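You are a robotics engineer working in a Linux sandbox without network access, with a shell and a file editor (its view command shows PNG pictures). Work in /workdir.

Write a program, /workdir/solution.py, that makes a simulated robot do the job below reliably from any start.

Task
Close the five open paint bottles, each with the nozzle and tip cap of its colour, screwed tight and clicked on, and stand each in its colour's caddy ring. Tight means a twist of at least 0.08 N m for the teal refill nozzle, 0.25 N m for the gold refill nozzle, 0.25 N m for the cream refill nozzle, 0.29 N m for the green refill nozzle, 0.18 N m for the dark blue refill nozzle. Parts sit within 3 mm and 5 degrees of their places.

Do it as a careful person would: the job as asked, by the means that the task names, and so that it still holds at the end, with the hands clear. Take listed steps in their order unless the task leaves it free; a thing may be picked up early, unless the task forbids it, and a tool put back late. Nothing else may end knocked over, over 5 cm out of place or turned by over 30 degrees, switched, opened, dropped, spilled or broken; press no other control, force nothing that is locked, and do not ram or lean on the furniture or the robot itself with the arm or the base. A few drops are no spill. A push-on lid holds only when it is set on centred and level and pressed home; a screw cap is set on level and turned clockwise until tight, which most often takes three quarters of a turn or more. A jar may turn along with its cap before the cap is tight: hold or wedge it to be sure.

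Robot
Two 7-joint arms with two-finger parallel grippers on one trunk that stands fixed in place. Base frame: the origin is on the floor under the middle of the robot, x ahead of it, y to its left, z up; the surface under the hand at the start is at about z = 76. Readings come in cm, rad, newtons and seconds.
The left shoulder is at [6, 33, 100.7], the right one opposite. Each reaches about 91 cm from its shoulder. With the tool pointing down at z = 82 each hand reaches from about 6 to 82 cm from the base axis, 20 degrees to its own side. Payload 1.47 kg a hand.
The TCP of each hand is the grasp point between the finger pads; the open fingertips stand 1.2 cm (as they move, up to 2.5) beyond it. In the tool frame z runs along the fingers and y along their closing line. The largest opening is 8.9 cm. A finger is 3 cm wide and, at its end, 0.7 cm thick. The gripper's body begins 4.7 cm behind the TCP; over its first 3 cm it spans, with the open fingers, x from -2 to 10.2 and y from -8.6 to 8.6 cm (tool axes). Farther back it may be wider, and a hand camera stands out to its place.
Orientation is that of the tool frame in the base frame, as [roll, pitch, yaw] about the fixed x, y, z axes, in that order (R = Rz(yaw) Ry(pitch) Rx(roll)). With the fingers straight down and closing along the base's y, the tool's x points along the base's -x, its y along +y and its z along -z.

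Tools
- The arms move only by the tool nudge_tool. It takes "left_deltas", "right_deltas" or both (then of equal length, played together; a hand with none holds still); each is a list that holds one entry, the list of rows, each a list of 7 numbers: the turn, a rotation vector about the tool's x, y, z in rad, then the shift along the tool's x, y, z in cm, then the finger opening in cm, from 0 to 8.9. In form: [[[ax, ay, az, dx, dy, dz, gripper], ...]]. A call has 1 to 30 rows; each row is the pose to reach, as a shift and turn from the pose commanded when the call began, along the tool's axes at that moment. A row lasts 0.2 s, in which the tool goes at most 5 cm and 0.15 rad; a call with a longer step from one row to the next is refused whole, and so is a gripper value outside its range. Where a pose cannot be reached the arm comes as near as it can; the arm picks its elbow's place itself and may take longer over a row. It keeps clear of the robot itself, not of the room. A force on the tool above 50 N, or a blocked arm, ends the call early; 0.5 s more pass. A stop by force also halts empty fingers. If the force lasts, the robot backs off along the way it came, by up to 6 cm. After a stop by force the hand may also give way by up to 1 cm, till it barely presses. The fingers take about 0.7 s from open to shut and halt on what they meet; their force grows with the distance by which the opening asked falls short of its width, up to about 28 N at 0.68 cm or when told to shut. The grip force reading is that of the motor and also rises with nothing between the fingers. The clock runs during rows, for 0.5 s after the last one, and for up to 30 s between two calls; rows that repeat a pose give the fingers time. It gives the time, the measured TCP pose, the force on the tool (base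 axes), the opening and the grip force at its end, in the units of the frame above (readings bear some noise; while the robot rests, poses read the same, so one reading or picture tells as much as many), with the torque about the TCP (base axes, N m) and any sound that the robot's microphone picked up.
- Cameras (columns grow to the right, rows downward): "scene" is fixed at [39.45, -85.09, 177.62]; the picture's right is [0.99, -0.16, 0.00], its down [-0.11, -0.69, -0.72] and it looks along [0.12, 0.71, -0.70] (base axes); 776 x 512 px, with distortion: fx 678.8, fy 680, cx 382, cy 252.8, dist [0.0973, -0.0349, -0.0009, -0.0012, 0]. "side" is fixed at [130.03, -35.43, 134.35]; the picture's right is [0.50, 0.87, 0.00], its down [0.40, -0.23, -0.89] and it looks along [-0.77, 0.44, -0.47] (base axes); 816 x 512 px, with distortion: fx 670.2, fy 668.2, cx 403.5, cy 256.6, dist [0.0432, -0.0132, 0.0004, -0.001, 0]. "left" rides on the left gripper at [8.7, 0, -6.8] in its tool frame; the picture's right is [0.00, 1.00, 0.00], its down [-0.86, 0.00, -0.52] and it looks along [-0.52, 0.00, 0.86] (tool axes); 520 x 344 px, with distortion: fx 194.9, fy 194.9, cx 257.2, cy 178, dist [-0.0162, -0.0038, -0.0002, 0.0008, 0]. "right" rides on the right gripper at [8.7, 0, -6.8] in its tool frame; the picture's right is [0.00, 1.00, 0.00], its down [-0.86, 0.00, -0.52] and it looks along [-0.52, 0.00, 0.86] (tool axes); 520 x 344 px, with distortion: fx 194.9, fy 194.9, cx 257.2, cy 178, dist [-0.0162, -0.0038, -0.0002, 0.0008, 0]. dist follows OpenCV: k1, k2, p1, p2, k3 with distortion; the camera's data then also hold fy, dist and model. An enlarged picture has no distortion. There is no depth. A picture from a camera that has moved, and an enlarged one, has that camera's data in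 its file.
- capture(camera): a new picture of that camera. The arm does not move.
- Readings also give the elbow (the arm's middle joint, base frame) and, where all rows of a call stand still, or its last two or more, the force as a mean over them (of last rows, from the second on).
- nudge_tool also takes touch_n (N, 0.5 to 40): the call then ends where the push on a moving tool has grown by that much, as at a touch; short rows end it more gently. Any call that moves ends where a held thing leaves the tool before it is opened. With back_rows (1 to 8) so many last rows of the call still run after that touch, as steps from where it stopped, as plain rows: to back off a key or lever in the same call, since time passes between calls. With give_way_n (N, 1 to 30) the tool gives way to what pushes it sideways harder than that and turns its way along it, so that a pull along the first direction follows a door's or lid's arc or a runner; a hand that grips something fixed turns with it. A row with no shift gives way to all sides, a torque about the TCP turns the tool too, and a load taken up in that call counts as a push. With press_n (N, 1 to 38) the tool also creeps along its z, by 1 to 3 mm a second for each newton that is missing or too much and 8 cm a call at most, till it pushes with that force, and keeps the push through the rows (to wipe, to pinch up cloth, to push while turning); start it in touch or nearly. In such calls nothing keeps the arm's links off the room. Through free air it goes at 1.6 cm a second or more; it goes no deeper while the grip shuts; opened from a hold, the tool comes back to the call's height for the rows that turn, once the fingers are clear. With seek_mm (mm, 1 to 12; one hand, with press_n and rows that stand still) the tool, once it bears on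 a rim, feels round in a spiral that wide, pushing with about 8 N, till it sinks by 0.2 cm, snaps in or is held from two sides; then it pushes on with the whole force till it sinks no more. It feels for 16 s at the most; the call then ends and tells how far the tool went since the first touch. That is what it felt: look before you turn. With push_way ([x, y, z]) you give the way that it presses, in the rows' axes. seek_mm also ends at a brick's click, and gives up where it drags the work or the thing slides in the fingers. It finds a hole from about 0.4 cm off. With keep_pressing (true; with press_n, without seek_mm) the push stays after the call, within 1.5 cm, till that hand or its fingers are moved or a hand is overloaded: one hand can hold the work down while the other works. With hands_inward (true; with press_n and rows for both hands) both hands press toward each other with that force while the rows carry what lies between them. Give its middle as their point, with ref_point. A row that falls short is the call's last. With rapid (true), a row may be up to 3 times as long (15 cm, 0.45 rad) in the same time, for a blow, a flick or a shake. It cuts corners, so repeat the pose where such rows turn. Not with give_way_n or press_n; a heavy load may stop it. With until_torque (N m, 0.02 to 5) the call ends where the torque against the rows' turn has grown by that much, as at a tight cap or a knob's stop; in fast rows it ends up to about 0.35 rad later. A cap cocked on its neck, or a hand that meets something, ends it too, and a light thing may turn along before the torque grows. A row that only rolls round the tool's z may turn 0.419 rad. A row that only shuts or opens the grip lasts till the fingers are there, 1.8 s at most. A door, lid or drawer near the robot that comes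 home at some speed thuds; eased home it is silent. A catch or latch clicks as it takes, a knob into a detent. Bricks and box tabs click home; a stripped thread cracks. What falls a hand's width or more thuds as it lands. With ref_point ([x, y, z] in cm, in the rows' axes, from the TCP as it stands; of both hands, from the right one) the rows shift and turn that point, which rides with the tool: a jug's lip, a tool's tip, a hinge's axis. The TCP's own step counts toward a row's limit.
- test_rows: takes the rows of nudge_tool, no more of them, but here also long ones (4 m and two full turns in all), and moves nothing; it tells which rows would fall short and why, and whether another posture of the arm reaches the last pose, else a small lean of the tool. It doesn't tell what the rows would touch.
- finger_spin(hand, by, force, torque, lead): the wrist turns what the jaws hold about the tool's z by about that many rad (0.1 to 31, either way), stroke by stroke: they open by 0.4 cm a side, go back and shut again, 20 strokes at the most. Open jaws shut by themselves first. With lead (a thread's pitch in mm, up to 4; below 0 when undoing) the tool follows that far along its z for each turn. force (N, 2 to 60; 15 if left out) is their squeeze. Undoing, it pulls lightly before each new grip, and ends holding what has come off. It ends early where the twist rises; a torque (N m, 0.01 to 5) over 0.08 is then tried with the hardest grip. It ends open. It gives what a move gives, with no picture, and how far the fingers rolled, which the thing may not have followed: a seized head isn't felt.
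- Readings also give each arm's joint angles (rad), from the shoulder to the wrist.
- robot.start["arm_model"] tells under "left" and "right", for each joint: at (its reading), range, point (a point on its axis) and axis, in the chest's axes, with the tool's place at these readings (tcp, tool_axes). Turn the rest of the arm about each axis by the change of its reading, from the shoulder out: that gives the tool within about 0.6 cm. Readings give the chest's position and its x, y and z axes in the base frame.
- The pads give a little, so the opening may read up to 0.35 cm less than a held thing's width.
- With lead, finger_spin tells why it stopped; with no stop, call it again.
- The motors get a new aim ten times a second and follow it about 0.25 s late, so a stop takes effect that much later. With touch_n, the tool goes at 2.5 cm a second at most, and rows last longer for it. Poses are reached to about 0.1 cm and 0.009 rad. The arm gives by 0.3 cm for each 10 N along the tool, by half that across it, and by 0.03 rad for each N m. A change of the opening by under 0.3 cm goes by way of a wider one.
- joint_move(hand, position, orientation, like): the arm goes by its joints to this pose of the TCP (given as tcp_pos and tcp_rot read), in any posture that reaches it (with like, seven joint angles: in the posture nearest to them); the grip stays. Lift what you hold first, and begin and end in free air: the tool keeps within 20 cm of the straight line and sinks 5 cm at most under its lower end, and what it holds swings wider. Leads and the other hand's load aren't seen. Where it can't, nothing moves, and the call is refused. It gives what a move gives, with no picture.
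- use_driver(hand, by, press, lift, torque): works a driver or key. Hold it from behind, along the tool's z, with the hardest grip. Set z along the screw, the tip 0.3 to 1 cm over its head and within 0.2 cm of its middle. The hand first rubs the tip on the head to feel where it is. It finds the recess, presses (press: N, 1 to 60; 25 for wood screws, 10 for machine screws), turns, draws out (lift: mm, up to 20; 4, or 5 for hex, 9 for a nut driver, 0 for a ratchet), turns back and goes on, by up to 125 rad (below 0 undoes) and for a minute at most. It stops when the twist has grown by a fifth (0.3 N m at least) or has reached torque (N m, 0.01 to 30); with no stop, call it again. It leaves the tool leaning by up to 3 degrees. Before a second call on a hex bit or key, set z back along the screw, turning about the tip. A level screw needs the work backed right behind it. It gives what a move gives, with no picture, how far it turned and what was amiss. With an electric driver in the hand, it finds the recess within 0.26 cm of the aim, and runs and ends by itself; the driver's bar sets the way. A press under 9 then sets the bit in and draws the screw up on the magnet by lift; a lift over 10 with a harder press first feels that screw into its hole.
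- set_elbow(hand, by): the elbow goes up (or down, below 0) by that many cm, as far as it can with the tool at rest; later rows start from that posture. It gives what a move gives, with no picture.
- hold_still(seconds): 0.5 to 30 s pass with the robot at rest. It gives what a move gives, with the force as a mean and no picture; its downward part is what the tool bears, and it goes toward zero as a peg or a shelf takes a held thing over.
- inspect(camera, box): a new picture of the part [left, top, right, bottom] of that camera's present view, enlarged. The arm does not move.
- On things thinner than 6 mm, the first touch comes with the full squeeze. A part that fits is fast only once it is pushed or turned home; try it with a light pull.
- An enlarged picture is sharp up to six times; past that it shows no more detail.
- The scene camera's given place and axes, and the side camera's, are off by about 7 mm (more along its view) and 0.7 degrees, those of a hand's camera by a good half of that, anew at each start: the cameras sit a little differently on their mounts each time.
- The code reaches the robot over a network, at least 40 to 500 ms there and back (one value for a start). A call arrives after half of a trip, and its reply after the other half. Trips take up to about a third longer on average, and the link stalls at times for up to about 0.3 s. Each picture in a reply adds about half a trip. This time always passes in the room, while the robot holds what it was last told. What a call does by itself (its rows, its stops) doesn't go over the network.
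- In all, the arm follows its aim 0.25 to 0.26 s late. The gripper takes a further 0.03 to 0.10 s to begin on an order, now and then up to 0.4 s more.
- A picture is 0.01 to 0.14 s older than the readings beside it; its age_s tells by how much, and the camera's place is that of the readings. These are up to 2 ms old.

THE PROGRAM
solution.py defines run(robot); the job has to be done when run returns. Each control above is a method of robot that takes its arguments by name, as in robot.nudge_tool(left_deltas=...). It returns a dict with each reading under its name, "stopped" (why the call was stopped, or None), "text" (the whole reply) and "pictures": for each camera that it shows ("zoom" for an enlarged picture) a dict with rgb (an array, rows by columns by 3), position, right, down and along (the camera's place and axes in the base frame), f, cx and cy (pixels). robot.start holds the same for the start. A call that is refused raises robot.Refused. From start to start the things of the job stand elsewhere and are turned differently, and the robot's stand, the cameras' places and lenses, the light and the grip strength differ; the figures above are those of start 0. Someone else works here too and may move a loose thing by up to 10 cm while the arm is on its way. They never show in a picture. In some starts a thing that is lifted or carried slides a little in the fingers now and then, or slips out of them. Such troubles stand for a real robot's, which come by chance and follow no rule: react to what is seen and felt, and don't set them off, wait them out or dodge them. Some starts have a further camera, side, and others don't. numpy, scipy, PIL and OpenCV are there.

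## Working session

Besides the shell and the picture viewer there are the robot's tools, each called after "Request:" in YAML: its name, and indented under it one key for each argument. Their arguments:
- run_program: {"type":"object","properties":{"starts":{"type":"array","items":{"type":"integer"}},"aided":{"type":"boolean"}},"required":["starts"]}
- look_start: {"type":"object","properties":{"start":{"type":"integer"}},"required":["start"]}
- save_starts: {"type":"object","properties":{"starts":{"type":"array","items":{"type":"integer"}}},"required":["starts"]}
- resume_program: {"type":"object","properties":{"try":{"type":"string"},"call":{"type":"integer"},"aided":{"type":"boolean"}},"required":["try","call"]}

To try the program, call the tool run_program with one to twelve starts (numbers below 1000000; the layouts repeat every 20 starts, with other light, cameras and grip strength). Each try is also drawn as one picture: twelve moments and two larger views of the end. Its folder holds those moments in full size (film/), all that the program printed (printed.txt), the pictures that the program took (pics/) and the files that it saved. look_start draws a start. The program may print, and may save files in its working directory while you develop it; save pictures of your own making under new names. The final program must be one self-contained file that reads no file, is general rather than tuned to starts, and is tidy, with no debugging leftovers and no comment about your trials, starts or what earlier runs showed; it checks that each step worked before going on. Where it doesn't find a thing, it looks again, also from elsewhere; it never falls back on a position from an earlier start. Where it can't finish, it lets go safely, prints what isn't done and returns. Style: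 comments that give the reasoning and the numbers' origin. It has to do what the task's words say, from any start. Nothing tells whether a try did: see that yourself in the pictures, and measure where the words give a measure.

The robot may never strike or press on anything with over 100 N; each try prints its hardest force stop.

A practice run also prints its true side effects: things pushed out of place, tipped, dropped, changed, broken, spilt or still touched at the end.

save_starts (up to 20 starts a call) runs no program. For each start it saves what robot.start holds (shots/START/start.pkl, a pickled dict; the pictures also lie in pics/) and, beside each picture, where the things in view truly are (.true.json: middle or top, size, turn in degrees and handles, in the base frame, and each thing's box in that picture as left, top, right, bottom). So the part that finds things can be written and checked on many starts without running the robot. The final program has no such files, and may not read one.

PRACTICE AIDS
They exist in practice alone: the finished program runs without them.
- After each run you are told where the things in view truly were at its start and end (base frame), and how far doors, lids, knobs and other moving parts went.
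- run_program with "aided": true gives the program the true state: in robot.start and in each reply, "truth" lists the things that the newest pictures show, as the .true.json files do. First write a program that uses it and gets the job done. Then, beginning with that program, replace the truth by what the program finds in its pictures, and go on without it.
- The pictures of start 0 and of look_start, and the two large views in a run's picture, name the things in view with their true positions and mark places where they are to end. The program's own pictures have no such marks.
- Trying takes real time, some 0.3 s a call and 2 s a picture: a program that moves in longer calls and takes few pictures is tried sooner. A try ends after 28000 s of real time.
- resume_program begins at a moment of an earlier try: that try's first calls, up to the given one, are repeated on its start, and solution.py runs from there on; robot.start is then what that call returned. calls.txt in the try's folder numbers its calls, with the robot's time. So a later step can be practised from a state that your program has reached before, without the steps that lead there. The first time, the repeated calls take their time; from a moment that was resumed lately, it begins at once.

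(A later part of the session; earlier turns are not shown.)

```bash
cd /workdir; cat src/40_find* src/45_world*
```

```text
# ---------------------------------------------------------------- finding things

class TopView:
    """The table seen from above, made by averaging many pictures at some height. What is at that
    height comes out sharp and strong; what is higher or lower is smeared out by the parallax."""
    CELL = .3

    def __init__(self, views):
        self.views, self.layers = views, {}
        self.x, self.y = np.arange(22, 96, self.CELL), np.arange(-69, 72, self.CELL)

    def grid(self, z):
        return np.stack(np.broadcast_arrays(self.x[:, None], self.y, z), -1)

    def average(self, z, measure):
        """The mean over the views of measure(view, rgb), which gives a stack of images."""
        X, total = self.grid(z), 0
        count = np.zeros(X.shape[:2], np.float32)
        for view in self.views:
            coarse = X[::4, ::4]
            seen = view.shows(coarse.reshape(-1, 3)).reshape(coarse.shape[:2])
            if seen.any():
                rows, columns = (np.flatnonzero(seen.any(k)) * 4 for k in (1, 0))
                part = np.s_[rows[0]:rows[-1] + 1, columns[0]:columns[-1] + 1]
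                uv = view.pixels(X[part])
                seen = np.kron(seen, np.ones((4, 4), bool))[part] & ((uv > 0) & (uv < view.size - 1)).all(-1)
                images = np.array(measure(view, view.sample(uv)))
                total = np.zeros((len(images),) + count.shape, np.float32) if np.isscalar(total) else total
                total[(..., *part)] += seen * images
                count[part] += seen
        return total / (count + .3)

    def layer(self, h):
        """For each colour, the mean likeness at h above the table."""
        if h not in self.layers:
            names = COLOURS + ('black',)
            means = self.average(TABLE + h, lambda view, rgb: view.matches(names, rgb, True))
            self.layers[h] = dict(zip(names, means))
        return self.layers[h]

    def blur(self, image, cm):
        return cv2.GaussianBlur(image, (0, 0), cm / self.CELL)

    def guesses(self, kind, colour, allowed):
        """Where the middle of such a thing might be, the likeliest places first."""
        if kind == 'bottle':
            low, mid, high = (self.layer(h)[colour] for h in (2.6, 5.1, 9))
            maps, inner, outer = [(low + mid + high) / 3, low - high], 1.8, 6
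        elif kind == 'nozzle':
            maps = [np.sqrt(self.blur(self.layer(h)[colour], .7) * self.blur(self.layer(h)['black'], .7))
                    for h in (1.8, 1.)]
            # A nozzle that lies in the shade may show nothing but its black collar.
            maps, inner, outer = maps + [.3 * self.layer(1.)['black']], .4, 2.5
        else:
            maps, inner, outer = [self.layer(h)[colour] for h in (1.8, 1., 3.3)], .3, 1.2
        score = np.max([self.blur(image, inner) - self.blur(image, outer) for image in maps], 0)
        top = np.argwhere((score == ndimage.maximum_filter(score, int(5 * inner / self.CELL))) & (score > .02))
        top = top[np.argsort(-score[tuple(top.T)])][:300]
        places = np.c_[self.x[top[:, 0]], self.y[top[:, 1]], np.full(len(top), TABLE + 1.5)]
        return places[allowed(places)]

    def rings(self):
        """The caddy's row of rings, at the place and direction where all five rims show best."""
        r = self.CELL * np.hypot(*np.mgrid[-15:16, -15:16])
        rim, round_it = np.abs(r - 2.55) < .25, np.abs(r - 3.7) < .5
        kernel = np.float32(rim / rim.sum() - .5 * round_it / round_it.sum())
        maps = [self.blur(cv2.filter2D(self.layer(5.1)[colour], -1, kernel), .3) for colour in COLOURS]
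        best = []
        for yaw in np.radians(np.arange(0, 360, 2.)):
            step = heading(yaw)[:2] * RING_PITCH / self.CELL
            score = sum(np.roll(m, np.int32(np.round((2 - k) * step)), (0, 1)) for k, m in enumerate(maps))
            best.append((score.max(), yaw, *np.unravel_index(score.argmax(), score.shape)))
        _, yaw, i, j = max(best)
        middle = np.array([self.x[i], self.y[j], TABLE + MAT + CADDY_BASE])
        return [Thing('ring', colour, middle + (k - 2) * RING_PITCH * heading(yaw))
                for k, colour in enumerate(COLOURS)]

    def slab(self, mask, length, width, top):
        """The box of this size whose sides run along most of the outline of a mask's largest patch, or
        None. Sun spots and things at its edge then do not shift it."""
        mask = np.uint8(ndimage.binary_opening(mask, np.ones((5, 5))))
        if not mask.any():
            return None
        j, i = max(cv2.findContours(mask, cv2.RETR_EXTERNAL, cv2.CHAIN_APPROX_NONE)[-2], key=len)[:, 0].T
        X = self.grid(top)[i, j]
        middle = X.mean(0)

        def sides(yaw, size):
            """How much of the outline lies on two sides that far apart, and the shift that centres them."""
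            along, shifts = (X - middle) @ heading(yaw), np.arange(-size / 3, size / 3, .1)
            middles = np.r_[along - (size - self.CELL) / 2, along + (size - self.CELL) / 2]
            counts = ndimage.gaussian_filter1d(np.float32(np.histogram(middles, shifts)[0]), 2.5)
            return np.r_[counts.max(), (shifts[counts.argmax()] + .05) * heading(yaw)]

        yaws = np.radians(np.arange(0, 180, .25))
        fits = np.array([sides(yaw, length) + sides(yaw + np.pi / 2, width) for yaw in yaws])
        best = fits[:, 0].argmax()
        return upright_box(middle + fits[best, 1:], yaws[best], length, width, TABLE - 1, top)

    def mat(self):
        """The mat, 76 by 33 cm, is the patch that is bluer than the table, by about 0.15 in log blue/red."""
        def measure(view, rgb):
            tone = tones(rgb)
            grey = (np.abs(tone - view.grey) < [.15, .2, .7]).all(-1)
            return [grey, grey * (tone[..., 1] - tone[..., 0])]
        share, blue = self.average(TABLE + MAT, measure)
        blue = self.blur(blue, .3) / (self.blur(share, .3) + .01)
        plain = (share > .5) & (self.grid(0.)[..., 0] < 80)
        low, high = np.percentile(blue[plain], [25, 85])
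        return self.slab(plain & (blue > (low + high) / 2), 76, 33, TABLE + MAT)

    def strip(self, free):
        """The peg strip, 23 by 3.6 cm: the largest patch of wood among the cells that `free` allows."""
        def measure(view, rgb):
            red, blue, _ = np.moveaxis(tones(rgb) - view.grey, -1, 0)
            return [(red > .12) & (blue < -.12)]
        z = TABLE + MAT + STRIP
        return self.slab((self.average(z, measure)[0] > .55) & free(self.grid(z)), 23, 3.6, z)


# Thicknesses and spacings in cm, measured in the pictures.
MAT, STRIP, CADDY_BASE, RING_PITCH = .8, .8, 1.2, 6.


def stereo(views):
    """Points on edges and texture, from three wide views a few cm apart (a plane sweep)."""
    def detail(view):
        light = np.log(np.float32(view.rgb[:240]).mean(-1) + 10)
        return cv2.GaussianBlur(light, (0, 0), .7) - cv2.GaussianBlur(light, (0, 0), 3)

    def lens(view):
        return np.array([[view.f, 0, view.centre[0]], [0, view.f, view.centre[1]], [0, 0, 1]])

    first, (eye, axes), (own, *others) = views[0], views[0].camera(), map(detail, views)
    v, u = np.nonzero(cv2.Canny(np.uint8(np.clip(128 + 300 * own, 0, 255)), 25, 50))
    # Inverse depths from 110 to 11 cm, in steps of about half a pixel of parallax.
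    nearness = np.arange(1 / 110, 1 / 11, 1 / 1100)
    cost = np.zeros((len(nearness), len(u)), np.float32)
    for view, other in zip(views[1:], others):
        origin, frame = view.camera()
        for k, near in enumerate(nearness):
            H = lens(view) @ frame.T @ (axes + near * np.outer(eye - origin, UP)) @ np.linalg.inv(lens(first))
            moved = cv2.warpPerspective(other, H, own.shape[::-1], flags=cv2.INTER_LINEAR | cv2.WARP_INVERSE_MAP)
            cost[k] += cv2.blur((moved - own) ** 2, (7, 7))[v, u]
    k, n = np.clip(cost.argmin(0), 1, len(cost) - 2), np.arange(len(u))
    before, best, after = cost[k - 1, n], cost[k, n], cost[k + 1, n]
    rival = np.where(np.abs(np.arange(len(cost))[:, None] - k) > 4, cost, np.inf).min(0)
    near = nearness[k] + np.clip(.5 * (before - after) / (before + after - 2 * best + 1e-9), -1, 1) / 1100
    X = eye + np.c_[(np.c_[u, v] - first.centre) / first.f, np.ones(len(u))] / near[:, None] @ axes.T
    X = X[(best < .35 * rival) & (best < .5 * cv2.blur(own ** 2, (7, 7))[v, u]) & (X[:, 2] > TABLE + 4.5)]
    return X[np.all([view.shows(X) for view in views], 0)]


def find_board(points, views):
    """The raised board behind the mat: its front is the longest straight edge 7 to 11 cm up."""
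    X = points[np.abs(points[:, 2] - TABLE - 9) < 2]
    cells = np.unique(np.round(X[:, :2] * 2), axis=0) / 2
    lines = []
    for yaw in np.radians(np.arange(-30, 30, .5)):
        counts, edges = np.histogram(cells @ heading(yaw)[:2], np.arange(20, 110, .5))
        counts = np.convolve(counts, [1, 1, 1], 'same')
        lines.append((counts.max(), yaw, edges[counts.argmax()] + .25))
    count, yaw, depth = max(lines)
    if count < 100:
        return None
    X = X[np.abs(X @ heading(yaw) - depth) < 1]
    along = heading(yaw + np.pi / 2)
    # Other things may lie on that line too: keep the longest run without a gap of 8 cm.
    run = np.sort(X @ along)
    run = max(np.split(run, 1 + np.flatnonzero(np.diff(run) > 8)), key=np.ptp)
    ends, top = run[[0, -1]], np.median(X[:, 2])
    # Stereo is good to 1 cm. The views from all round sharpen that: near each end, look for the line
    # where the lit top meets the darker front in all of them.
    dx, dz = np.meshgrid(np.arange(-1.5, 1.5, .1), np.arange(-1.5, 1.5, .1))
    found = []
    for part in (.25, .75):
        middle = heading(yaw) * depth + along * (ends[0] + part * np.ptp(ends)) + UP * top
        lines = middle + dx[..., None] * heading(yaw) + dz[..., None] * UP
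        lines = lines.reshape(-1, 1, 3) + np.linspace(-10, 10, 15)[:, None] * along
        score = np.zeros(len(lines))
        for view in views:
            seen = view.shows(lines[len(lines) // 2])
            lit, dark = (tones(view.sample(view.pixels(lines + s * (heading(yaw) + UP))))[..., 2] for s in (.15, -.15))
            score += np.clip(lit - dark, 0, .25) @ seen
        found.append(lines[score.argmax()].mean(0))
    yaw = np.arctan2(found[0][0] - found[1][0], found[1][1] - found[0][1])
    front = np.mean(found, 0)
    # It is some 30 cm deep and 3.3 cm thick.
    return upright_box(front + 15 * heading(yaw), yaw, 30, np.ptp(ends) + 1, front[2] - 3.3, front[2])
# ---------------------------------------------------------------- what is where

STANDING = [1, 1, .05, .001, .001, .001]
LYING = [1.5, 1.5, .05, .02, .02, .4]
LEANING = [.6, .6, .4, .2, .2, .2]
# Least rating at which a thing counts as seen. Right poses rate 0.35 to 0.95, wrong ones under 0.2.
SEEN = {'bottle': .22, 'nozzle': .25, 'cap': .45, 'ring': .25}
SURE, LIKELY = 1.3, .5
# How high a thing's foot is over that of what it goes on or in, and how far it slides to get there.
SEATS = {'nozzle': (11.5, .7), 'cap': (13.7, 1.6), 'bottle': (0, 3.15)}


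class World:
    """The things of the job, the surfaces they stand on, and all else that the arms must not touch."""
    CORNER = np.array([0, -100, TABLE])

    def __init__(self):
        self.things = {(kind, colour): Thing(kind, colour, [0, 0, 0]) for kind in SEEN for colour in COLOURS}
        self.lost, self.ghosts = set(self.things.values()), []
        self.mat = self.strip = self.base = self.board = self.samples = self.pegs = self.clutter = None

    @property
    def floors(self):
        return [box for box in (self.mat, self.strip, self.base) if box]

    @property
    def walls(self):
        return [box for box in (self.board, self.samples) if box]

    def loose(self, without=()):
        """The things whose place is known and that no hand carries."""
        return [thing for thing in self.things.values()
                if not thing.hand and thing not in self.lost and thing not in without]

    def put(self, thing, pose):
        thing.foot, thing.axis, thing.hand = pose.foot, pose.axis, None
        self.lost.discard(thing)

    def join(self, bottle, part, height):
        """From now on the part is one with the bottle."""
        bottle.parts[part.kind] = height
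        del self.things[part.kind, part.colour]

    def seat(self, thing):
        """What a thing is to go on or in, and its pose there; None while that is not ready for it."""
        onto = self.things['ring' if thing.kind == 'bottle' else 'bottle', thing.colour]
        ready = onto in self.loose() and (thing.kind != 'cap' or 'nozzle' in onto.parts)
        return (onto, thing.copy(onto.at(SEATS[thing.kind][0]), onto.axis)) if ready else None

    def seated(self, thing):
        onto, goal = self.seat(thing) or (None, None)
        # A bottle this near its ring's middle can only be inside it.
        near = .9 if thing.kind == 'bottle' else .5
        return bool(onto and thing in self.loose() and norm(thing.foot - goal.foot) < near and norm(thing.axis - goal.axis) < .15)

    def steady(self, bottle):
        """Whether a bottle stands upright with its whole foot on one level."""
        return bottle.tilt < 2 and not np.ptp(self.support(bottle.foot + 1.8 * heading(TURNS)))

    def balls(self, without=()):
        return np.concatenate([NO_BALLS] + [thing.balls() for thing in self.loose(without)])

    def support(self, X):
        """The height of the surface under points."""
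        return np.max([TABLE + 0 * X[..., 0]] + [np.where(box.inset(X) > 0, box.top, TABLE) for box in self.floors], 0)

    def resting(self, thing, middle, yaw=None):
        """Poses at rest under a point: standing, or lying with the top toward `yaw`. Near the edge of
        a floor there is one for each level."""
        shape = thing.shape
        tilt = 0. if yaw is None else shape.lying
        axis = np.sin(tilt) * heading(yaw or 0.) + np.cos(tilt) * UP
        x, y, _ = middle - axis * shape.height / 2
        levels = sorted(set(self.support(middle + 1.2 * heading(np.arange(8) * np.pi / 4))))
        rise = np.max(shape.outline @ [np.sin(tilt), -np.cos(tilt)])
        return [thing.copy([x, y, z + rise], axis) for z in levels]

    def anchored(self, thing):
        """A copy of a thing: as it was gripped, or exactly upright on its floor, if it is held or stands.
        Measurements start from this, or their errors would add up."""
        if thing.hand:
            return thing.gripped.copy()
        for pose in self.resting(thing, thing.middle):
            if thing.tilt < 2 and (abs(pose.foot[2] - thing.foot[2]) < .35 or thing.kind == 'ring'):
                return pose
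        return thing.copy()

    def room(self, balls, without=(), extra=()):
        """Least distance of each group of spheres from the floors, and (up to 4 cm) from everything else."""
        X, r = balls[..., :3].reshape(-1, 3), balls[..., 3].ravel()
        bottom = X[:, 2] - r
        floor, rest = bottom - TABLE, np.full(len(r), 4.)
        for box, gap in [(box, floor) for box in self.floors] + [(box, rest) for box in self.walls]:
            near = np.flatnonzero(bottom < box.top + 4)
            gap[near] = np.minimum(gap[near], box.distance(X[near]) - r[near])
        x, y, z = np.float32(X.T)
        reach = np.float32(r + 4)
        for thing in [*self.loose(without), *extra] + [self.pegs] * bool(self.pegs):
            centre, size = thing.bounds()
            centre = np.float32(centre)
            near = np.flatnonzero((x - centre[0]) ** 2 + (y - centre[1]) ** 2 + (z - centre[2]) ** 2 < (reach + size) ** 2)
            if len(near):
                rest[near] = np.minimum(rest[near], thing.distance(X[near]) - r[near])
        if self.clutter is not None:
            cells = np.clip(np.int32(X - self.CORNER + .5), 0, np.array(self.clutter.shape) - 1)
            rest = np.minimum(rest, self.clutter[tuple(cells.T)] - r)
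        return floor.reshape(balls.shape[:-1]).min(-1), rest.reshape(balls.shape[:-1]).min(-1)

    def set_floors(self, top):
        """Find the mat, and the strip on it with its five pegs, 4.5 cm apart and 1.3 cm high."""
        self.mat = top.mat()
        self.strip = self.mat and top.strip(lambda X: (self.mat.inset(X) > 0) & (self.base.inset(X) < -1))
        if self.strip:
            feet = self.strip.middle + np.outer(np.arange(-9, 10, 4.5), self.strip.axes[:, 0])
            self.pegs = Balls(np.array([(*foot[:2], self.strip.top + h, .35) for foot in feet for h in (.35, 1.)]))

    def set_base(self):
        """The caddy's base plate, 31 by 7.6 cm, lies under the row of rings."""
        feet = np.array([self.things['ring', colour].foot for colour in COLOURS])
        x, y, _ = feet[-1] - feet[0]
        self.base = upright_box(feet.mean(0), np.arctan2(y, x), 31, 7.6, TABLE - 1, TABLE + MAT + CADDY_BASE)

    def set_samples(self, points):
        """Five finished bottles lie side by side on the board, 1 cm or more behind its edge. A box of
        their size leaves the hand more room at that edge than the scattered stereo points would."""
        board = self.board
        on = points[(board.inset(points) > 1) & (np.abs(points[:, 2] - board.top - 3.5) < 1.5)]
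        if len(on) > 300:
            across = np.median((on - board.middle) @ board.axes[:, 1])
            self.samples = Box(board.middle + board.axes @ [-5, across, board.half[2] + 2.25], board.axes, (18, 27, 4.5), .25)

    def set_clutter(self, points):
        """Keep the stereo points that belong to nothing known, as a map of distances in 1 cm cells."""
        known = [thing.distance(points) for thing in self.loose()] + [box.distance(points) for box in self.walls]
        points = points[(np.min(known, 0) > 2.5) & (points[:, 0] > 22)]
        counts = np.histogramdd(points - self.CORNER + .5, [np.arange(n + 1) for n in (120, 200, 60)])[0]
        # Mismatches give lone points; real edges give dozens within a cell's neighbourhood.
        solid = (counts > 0) & (27 * ndimage.uniform_filter(counts, 3) > 8)
        # Specks that stand alone are mismatches too: real things fill 60 cells or more.
        groups = ndimage.label(ndimage.binary_dilation(solid, iterations=2))[0]
        solid &= np.bincount(groups[solid], minlength=groups.max() + 1)[groups] > 20
        # A point is good to about 1 cm.
        self.clutter = np.float32(ndimage.distance_transform_edt(~solid) - 1) if solid.any() else None

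    def best_views(self, views, place, count):
        others = self.balls()
        others = others[norm(others[:, :3] - place) > 6]
        views = [view for view in views if view.shows(place[None], others)[0]]
        return sorted(views, key=lambda view: norm(view.origin - place) / view.f)[:count]

    def belief(self, pose, views, thing):
        """A pose's rating in units of the least that counts as seen. It is less if little of it is in
        sight, if the thing was sought there in vain before or was last seen far from there, and
        nothing if it is inside something else."""
        score, share = rate(pose, views, self.balls([thing]))
        sound = pose.kind == 'ring' or self.room(pose.balls())[0] > -.55 and all(
            other.distance(pose.middle) > 0 or other.kind != 'ring' and pose.middle[2] > TABLE + 11
            for other in self.loose([thing]))
        failures = sum(ghost is thing and norm(place - pose.middle) < 1.5 for ghost, place in self.ghosts)
        far = thing.foot.any() and norm((pose.foot - thing.foot)[:2]) > 30
        return sound * .7 ** (failures + far) * score / SEEN[pose.kind] * share / (share + 1)

    def refine(self, thing, guess, views):
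        """The belief in the best pose near a guess, and that pose. One at rest is preferred to a free one."""
        others, free, reach = self.balls([thing]), guess.copy(), .3 + .3 * thing.shape.radius
        views = self.best_views(views, guess.middle, 10)
        for _ in range(2):
            fit([free], views, reach, LEANING, others)
        rated = [(.85 * self.belief(free, views, thing), free)]
        yaw, doubt = (None, STANDING) if free.tilt < 45 else (np.arctan2(free.axis[1], free.axis[0]), LYING)
        for pose in self.resting(thing, free.middle, yaw):
            fit([pose], views, reach, doubt, others)
            rated.append((self.belief(pose, views, thing), pose))
        return max(rated, key=lambda pair: pair[0])

    def search(self, thing, top, thorough):
        """The belief in the best pose of a lost thing, and that pose: where it was, on its seat, or
        where the top view suggests."""
        def allowed(places):
            # A bottle smears its colour over its surroundings, so these are searched last.
            taken = [other.distance(places) - (2.5 if other.kind == 'bottle' and not thorough else .6)
                     for other in self.loose()]
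            return np.min(taken + [6 - box.inset(places) for box in self.walls], 0) > 0

        others, seat = self.balls(), self.seat(thing)
        known = [thing] * bool(thing.foot.any()) + ([seat[1]] if seat else [])
        found = [(0, None)] + [self.refine(thing, pose, top.views) for pose in known]
        yaws = [None, *np.radians(np.arange(0, 360, 30))] if thorough else [None]
        # What the top view shows of a lying nozzle is its collar, 1 cm from its middle.
        offset = 1. * (thing.kind == 'nozzle')
        for place in top.guesses(thing.kind, thing.colour, allowed)[:14 if thorough else 4]:
            if max(belief for belief, _ in found) > SURE:
                break
            views = self.best_views(top.views, place + UP * thing.shape.height / 4, 4)
            poses = [pose for yaw in yaws
                     for pose in self.resting(thing, place if yaw is None else place + offset * heading(yaw), yaw)]
            for pose in poses:
                fit([pose], views, .45 + .4 * pose.shape.radius, LYING if pose.tilt > 45 else STANDING, others)
            poses.sort(key=lambda pose: -rate(pose, views, others)[0])
            found += [self.refine(thing, pose, top.views) for pose in poses[:1 + 2 * thorough]]
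        return max(found, key=lambda pair: pair[0])
```

```bash
cd /workdir; cat src/50_body* src/55_eyes*
```

```text
# ---------------------------------------------------------------- moving

class Trouble(Exception):
    """A step did not go as it should."""


class NoWay(Trouble):
    """A grasp or a path was not found or not reached; nothing has been disturbed."""


class Reversed(Trouble):
    """A cap lies the other way round than was thought; nothing else has changed."""


class Body:
    """The robot's controls, with its latest readings and what each hand carries."""

    def __init__(self, robot):
        self.robot, self.state, self.clicks = robot, robot.start, 0
        self.arms = {hand: Arm(robot.start, hand) for hand in HANDS}
        self.opening, self.load = dict.fromkeys(HANDS, WIDE_OPEN), dict.fromkeys(HANDS)
        self.corrections = dict.fromkeys(HANDS, (np.zeros(3), np.eye(3)))
        # Rows count from the commanded pose. The joints move in steps of 0.1 degrees, which scatters
        # the tool by 0.5 mm round that pose, so it is reckoned along and not just read.
        self.commanded = {hand: self.pose(hand) for hand in HANDS}

    def call(self, name, **arguments):
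        try:
            reply = getattr(self.robot, name)(**arguments)
        except self.robot.Refused as refusal:
            raise NoWay(f'{name} was refused ({refusal})') from None
        self.clicks += any(line.startswith('heard') and ('snap' in line or 'click' in line)
                           for line in reply.get('text', '').split('\n'))
        if 'left_tcp_pos' in reply:
            self.state = reply
        return reply

    def read(self, hand, name):
        return np.array(self.state[f'{hand}_{name}'], float)

    def pose(self, hand):
        shift, turn = self.corrections[hand]
        return self.read(hand, 'tcp_pos') + shift, turn @ Rotation.from_euler('xyz', self.read(hand, 'tcp_rot')).as_matrix()

    def correct(self, hand, p, R):
        """Take note of where the tool truly is. Its readings err by up to 2 mm, but smoothly."""
        now, axes = self.pose(hand)
        for poses in (self.corrections, self.commanded):
            poses[hand] = poses[hand][0] + p - now, rotation(rotvec(R @ axes.T @ poses[hand][1]))

    def posture(self, hand):
        return self.read(hand, 'joint angles')

    def gap(self, hand):
        return float(self.read(hand, 'finger_gap'))

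    def balls(self, hand):
        """Spheres that cover the gripper, and spheres that cover the arm, as they stand."""
        return carried(gripper_balls(self.gap(hand)), *self.pose(hand)), arm_balls(self.arms[hand], self.posture(hand))

    def pads(self, hand):
        return pad_boxes(*self.pose(hand), self.gap(hand))

    def held(self, hand):
        """What the hand carries, in the base frame."""
        (p, R), load = self.pose(hand), self.load[hand]
        return load.copy(p + R @ load.foot, R @ load.axis)

    def rows(self, hand, rows, **options):
        """Run rows of turn and shift. Returns whether a guard asked for in the options stopped them."""
        rows, (p, R), gap = np.asarray(rows, float), self.commanded[hand], self.gap(hand)
        reply = self.call('nudge_tool', **{hand + '_deltas': [[[*row, self.opening[hand]] for row in rows.tolist()]]}, **options)
        p, R, (now, axes) = p + R @ rows[-1, 3:], R @ rotation(rows[-1, :3]), self.pose(hand)
        short = 'out of reach' in reply['text']
        gain = 1 if reply['stopped'] or short or 'press_n' in options else .25
        self.commanded[hand] = p + gain * (now - p), rotation(gain * rotvec(axes @ R.T)) @ R
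        self.check_grip(hand, gap)
        if short:
            raise NoWay(f'the {hand} arm fell short')
        if reply['stopped'] and not options:
            raise Trouble(f'the {hand} arm was stopped ({reply["stopped"]})')
        return bool(reply['stopped'])

    def slide(self, hand, p, R=None, long=False, step=2.8, **options):
        """Move straight to a pose, easing in and out; `step` is the mean length of a row."""
        p0, R0 = self.commanded[hand]
        R, axis = R0 if R is None else R, self.load[hand].axis if self.load[hand] else UP
        _, turning = between(p0, R0, p, R, np.linspace(0, 1, 9), axis, long)
        # Easing peaks at 1.5 times the mean speed, which must stay within 5 cm and 0.15 rad a row.
        count = max(norm(p - p0) / step, norm(rotvec(inverse(turning[:-1]) @ turning[1:])).sum() / .09) + 1
        pieces = int(count / 30) + 1
        s = np.linspace(0, 1, int(count / pieces) + 2)[1:]
        for piece in range(pieces):
            P, turning = between(p0, R0, p, R, (piece + s * s * (3 - 2 * s)) / pieces, axis, long)
            now, axes = self.commanded[hand]
            if self.rows(hand, np.c_[rotvec(axes.T @ turning), (P - now) @ axes], **options):
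                return True
        return False

    def shift(self, hand, by, **options):
        return self.slide(hand, self.commanded[hand][0] + by, **options)

    def roll(self, hand, angle, step, **options):
        """Turn the tool about its own axis; clockwise seen from behind."""
        angles = np.linspace(0, angle, int(abs(angle) / step) + 2)[1:]
        return self.rows(hand, np.outer(angles, [0, 0, 1, 0, 0, 0]), **options)

    def fingers(self, hand, opening):
        self.opening[hand] = opening
        self.rows(hand, np.zeros((1, 6)))

    def swing(self, hand, p, R, q, retries=2):
        """Go to a pose by the joints, ending in the posture nearest to q. Where the tool would stray far
        from the straight line the robot picks a path of its own or refuses, so such a move is made in halves."""
        path = np.linspace(self.posture(hand), q, 13)
        P, axes = self.arms[hand].forward(path)[:2]
        if norm(P - np.linspace(P[0], P[-1], 13)).max() < 15 and P[:, 2].min() > min(P[0, 2], P[-1, 2]) - 3.5:
            try:
                return self.joint_move(hand, p, R, q)
            except NoWay:
                retries -= 1
                if retries < 0:
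                    raise
        self.swing(hand, P[6], axes[6], path[6], retries)
        self.swing(hand, p, R, q, retries)

    def joint_move(self, hand, p, R, q):
        gap = self.gap(hand)
        reply = self.call('joint_move', hand=hand, position=p.tolist(), like=q.tolist(),
                          orientation=euler(R).tolist())
        self.corrections[hand], self.commanded[hand] = (np.zeros(3), np.eye(3)), (p, R)
        if reply['stopped'] or norm(self.pose(hand)[0] - p) > .5:
            self.commanded[hand] = self.pose(hand)
            self.check_grip(hand, gap)
            raise Trouble(f'the {hand} arm did not arrive ({reply["stopped"]})')
        self.check_grip(hand, gap)

    def check_grip(self, hand, gap):
        """The fingers close in when what they held has gone, or has slid to a thinner part."""
        if self.load[hand] and self.gap(hand) < gap - .4:
            raise Trouble(f'the {self.load[hand]} slipped in the fingers')
# ---------------------------------------------------------------- looking

# Where a hand stops to survey the table: x, y toward its own side, z (cm); yaw, lean and roll (degrees);
# whether it also takes a stereo triple. All lie well above the tallest things, and between them the two
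# hands see each spot of the table from several sides.
STATIONS = [(27, 34, 111, 0, 15, 0, False), (34, 9, 111, -5, 40, 0, True), (50, 8, 111, 0, -4, -15, False),
            (62, 9, 111, 0, 12, 35, False), (62, 36, 111, 0, 10, -25, True), (50, 38, 112, -80, 35, 0, False),
            (50, 14, 111, 75, 35, 0, False), (42, 12, 111, 65, 55, 0, True)]


def doubt_of(thing, wide):
    """How far a thing may have shifted and turned from where it should be; `wide` allows for mishaps."""
    if thing.hand:
        # It can slide and turn in the plane of the pads, but hardly out of it. A cap's sides are in
        # their shadow, so there the pads' own place is trusted more than the picture.
        doubt = [.12, .015, .12, .005, .04, .005] if thing.kind == 'cap' else [.25, .15, .25, .01, .07, .01]
        return np.multiply(doubt, [3, 1, 3, 1, 3, 1] if wide else 1)
    if thing.kind == 'nozzle' and thing.foot[2] > TABLE + 10:
        # On a bottle it may sit too high, or cocked.
        doubt = [.3, .3, .3, .07, .07, .07]
    elif thing.tilt < 1:
        # One camera alone needs the height given.
        doubt = [.3, .3, .08, .001, .001, .001]
    else:
        doubt = [.3, .3, .1, .02, .02, .1] if thing.tilt > 80 else [.3, .3, .1, .03, .03, .03]
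    return np.multiply(doubt, [3, 3, 1, 3, 3, 3] if wide else 1)


class Eyes:
    """The two hand cameras. The fixed ones are too far off and too loosely placed for this job."""

    def __init__(self, body, world):
        self.body, self.world, self.stances = body, world, {}
        self.mounts = {hand: PoseError([.4, .4, .6], .007) for hand in HANDS}
        self.lenses = {hand: body.state['pictures'][hand] for hand in HANDS}

    def look(self, hand, box=(0, 0, 1, 1)):
        """A view of a part of the camera's picture, given in fractions of its size."""
        size = np.tile(self.lenses[hand]['rgb'].shape[1::-1], 2)
        box = np.round(np.clip(box, 0, 1) * size).astype(int).tolist()
        picture = self.body.call('inspect', camera=hand, box=box)['pictures']['zoom']
        R = np.array([picture[k] for k in ('right', 'down', 'along')]).T @ CAMERA_AXES.T
        self.body.correct(hand, picture['position'] - R @ CAMERA_AT, R)
        # The reported pose errs by up to 1 mm, alike for all pictures taken in one stance.
        stance = self.stances.setdefault(tuple(picture['position']), PoseError([.06] * 3, .0012))
        return View(picture, hand, self.body.gap(hand), self.mounts[hand], stance, {h: self.body.pose(h) for h in HANDS},
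                    np.concatenate([balls for h in HANDS for balls in self.body.balls(h)]),
                    [pad for h in HANDS for pad in self.body.pads(h)], self.world.walls + self.world.floors)

    def zoom(self, hand, balls):
        """A view that just takes in the spheres, but with no more than about 45 pixels to the cm."""
        (p, R), lens = self.body.pose(hand), self.lenses[hand]
        X = ((balls[:, :3] - p) @ R - CAMERA_AT) @ CAMERA_AXES
        depth, size = np.maximum(X[:, 2:], 3), np.array(lens['rgb'].shape[1::-1])
        uv, margin = [lens['cx'], lens['cy']] + lens['f'] * X[:, :2] / depth, lens['f'] * (balls[:, 3:] + 1.3) / depth
        low, high = np.clip([(uv - margin).min(0) / size, (uv + margin).max(0) / size], 0, 1)
        half = np.clip(max(*(high - low), lens['f'] / depth.mean() / 45), 1 / 6, 1) / 2
        middle = np.clip((low + high) / 2, half, 1 - half)
        return self.look(hand, np.r_[middle - half, middle + half])

    def tour(self, hand, shift):
        """Views from all stations, moved by `shift`, and the stereo triples among them."""
        arm, views, triples = self.body.arms[hand], [], []
        for x, y, z, yaw, lean, roll, triple in STATIONS:
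            p, R = np.array([x, arm.side * y, z]) + shift, tool_axes(*np.radians([arm.side * yaw, lean, arm.side * roll]))
            q, strain = arm.postures(p, R)
            try:
                self.body.swing(hand, p, R, q[strain.argmin()])
            except NoWay:
                continue
            # The lower part of the picture shows only the fingers.
            views += [self.look(hand, (left, 0, left + .54, .54)) for left in (.04, .42)]
            if triple:
                triples.append([self.look(hand)])
                for step in 3.5 * heading(np.radians(arm.side * yaw) + np.array([0, arm.side * np.pi / 2])):
                    self.body.slide(hand, p + step, R)
                    triples[-1].append(self.look(hand))
        return views, triples

    def calibrate(self, views, reach, stances=False):
        """Fit the standing things, and with them how the cameras sit on their mounts."""
        standing = [thing for thing in self.world.loose() if thing.tilt < 1]
        errors = [*self.mounts.values()] + [view.stance for view in views if stances]
        fit(standing, views, reach, [2, 2, .1, .001, .001, .001], errors=errors)

    def centre(self, hand, views):
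        """Correct a camera's sideways error so that, in wide views, the open fingers mirror each other.
        What is held between them then needs no measuring in that direction."""
        shifts, unlike = np.arange(-.3, .305, .01), 0
        for view in views:
            (p, R), gap = view.tools[hand], view.gap
            y, z = (a.ravel() for a in np.meshgrid(gap / 2 + np.arange(-.5, 1.5, .05), fingertip(gap) - np.arange(.3, 3, .2)))
            X = (p + np.stack(np.broadcast_arrays(1.6, shifts[:, None] + side * y, z), -1) @ R.T for side in (1, -1))
            one, other = (ramp(view.grey[2] - tones(view.sample(view.pixels(part)))[..., 2], .3, .9) for part in X)
            unlike = unlike + np.abs(one - other).mean(1)
        if views and 0 < unlike.argmin() < len(shifts) - 1:
            self.mounts[hand].value[0] -= shifts[unlike.argmin()]

    def locate(self, views, triples, least):
        """Bring the world up to date: confirm what is known, and search for the rest. A thing counts
        as found if the belief in it is over `least`."""
        world = self.world

        def search(kind, thorough, enough):
            for thing in [thing for thing in world.things.values() if thing in world.lost and thing.kind == kind]:
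                belief, pose = world.search(thing, top, thorough)
                if belief > enough:
                    world.put(thing, pose)

        def confirm(large, small):
            for thing in world.loose():
                belief, pose = world.refine(thing, thing, views)
                if belief < (large if thing.kind in ('ring', 'bottle') else small):
                    world.lost.add(thing)
                else:
                    world.put(thing, world.anchored(thing if thing.kind == 'ring' else pose))

        def screen():
            for view in views:
                view.walls = world.walls + world.floors
            return TopView(views)

        # Small things have look-alikes: doubtful ones must hold their own against all other places.
        confirm(LIKELY, SURE)
        rings = [world.things['ring', colour] for colour in COLOURS]
        if world.lost.intersection(rings):
            for ring, pose in zip(rings, TopView(views).rings()):
                world.put(ring, pose)
        self.calibrate(views, 1.2)
        world.set_base()
        world.set_floors(TopView(views))
        if not world.mat:
            raise Trouble('the mat was not found')
        top = screen()
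        search('bottle', False, SURE)
        self.calibrate(views, .8)
        points = np.concatenate([stereo(triple) for triple in triples])
        world.board = find_board(points, views) or world.board
        if world.board:
            world.set_samples(points)
        # Sure finds first: they rule out their places for the doubtful ones.
        top = screen()
        search('nozzle', False, SURE)
        search('cap', False, SURE)
        self.calibrate(views, .4, True)
        for kind in ('bottle', 'nozzle', 'cap'):
            search(kind, True, least)
        confirm(least, least)
        world.set_base()
        world.set_clutter(points)
        for hand in HANDS:
            self.centre(hand, [view for triple in triples for view in triple if view.hand == hand])

    def check(self, thing, *hands):
        """Measure one thing in a close view from each of these hands."""
        placed = self.body.held(thing.hand) if thing.hand else thing
        self.measure([thing], [self.zoom(hand, placed.balls()) for hand in hands])

    def measure(self, things, views):
        """Fit things to close views, in the frame of the first view's arm; whichever is in sight but not
        borne out is lost. A held thing is felt to be there, however poorly it shows."""
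        world, others, fits = self.world, self.world.balls(things), []
        for view in views:
            view.stance.doubt = np.repeat((.03, .001) if view.hand == views[0].hand else (.2, .002), 3)
        # A wide search may lock on to the wrong edges, so it must rate twice as well as a narrow one.
        for wide in (False, True):
            poses = [world.anchored(thing) for thing in things]
            for view in views:
                view.stance.value = np.zeros(6)
            fit(poses, views, 1. if wide else .35, [doubt_of(thing, wide) for thing in things], others,
                [view.stance for view in views])
            ratings = [rate(pose, views, others, [other for other in poses if other is not pose]) for pose in poses]
            fits.append(((2 - wide) * np.prod([score + .03 for score, _ in ratings]), wide, poses, ratings))
        _, wide, poses, ratings = max(fits, key=lambda fit: fit[0])
        for thing, pose, (score, share) in zip(things, poses, ratings):
            top, foot = np.max([groove(pose, view) for view in views], 0) if thing.kind == 'cap' else (0, 0)
            if not thing.hand and share > .3 and score < .45 * SEEN[thing.kind] and max(top, foot) < .06:
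                world.lost.add(thing)
                world.ghosts.append((thing, thing.middle))
                raise Trouble(f'the {thing} is not where it should be')
            turned = foot > max(.06, 2.5 * top)
            thing.foot, thing.axis = (pose.at(pose.height), -pose.axis) if turned else (pose.foot, pose.axis)
            if thing.hand and (wide or turned):
                thing.gripped = thing.copy()
            if turned:
                raise Reversed(f'the {thing} is the other way round')
```

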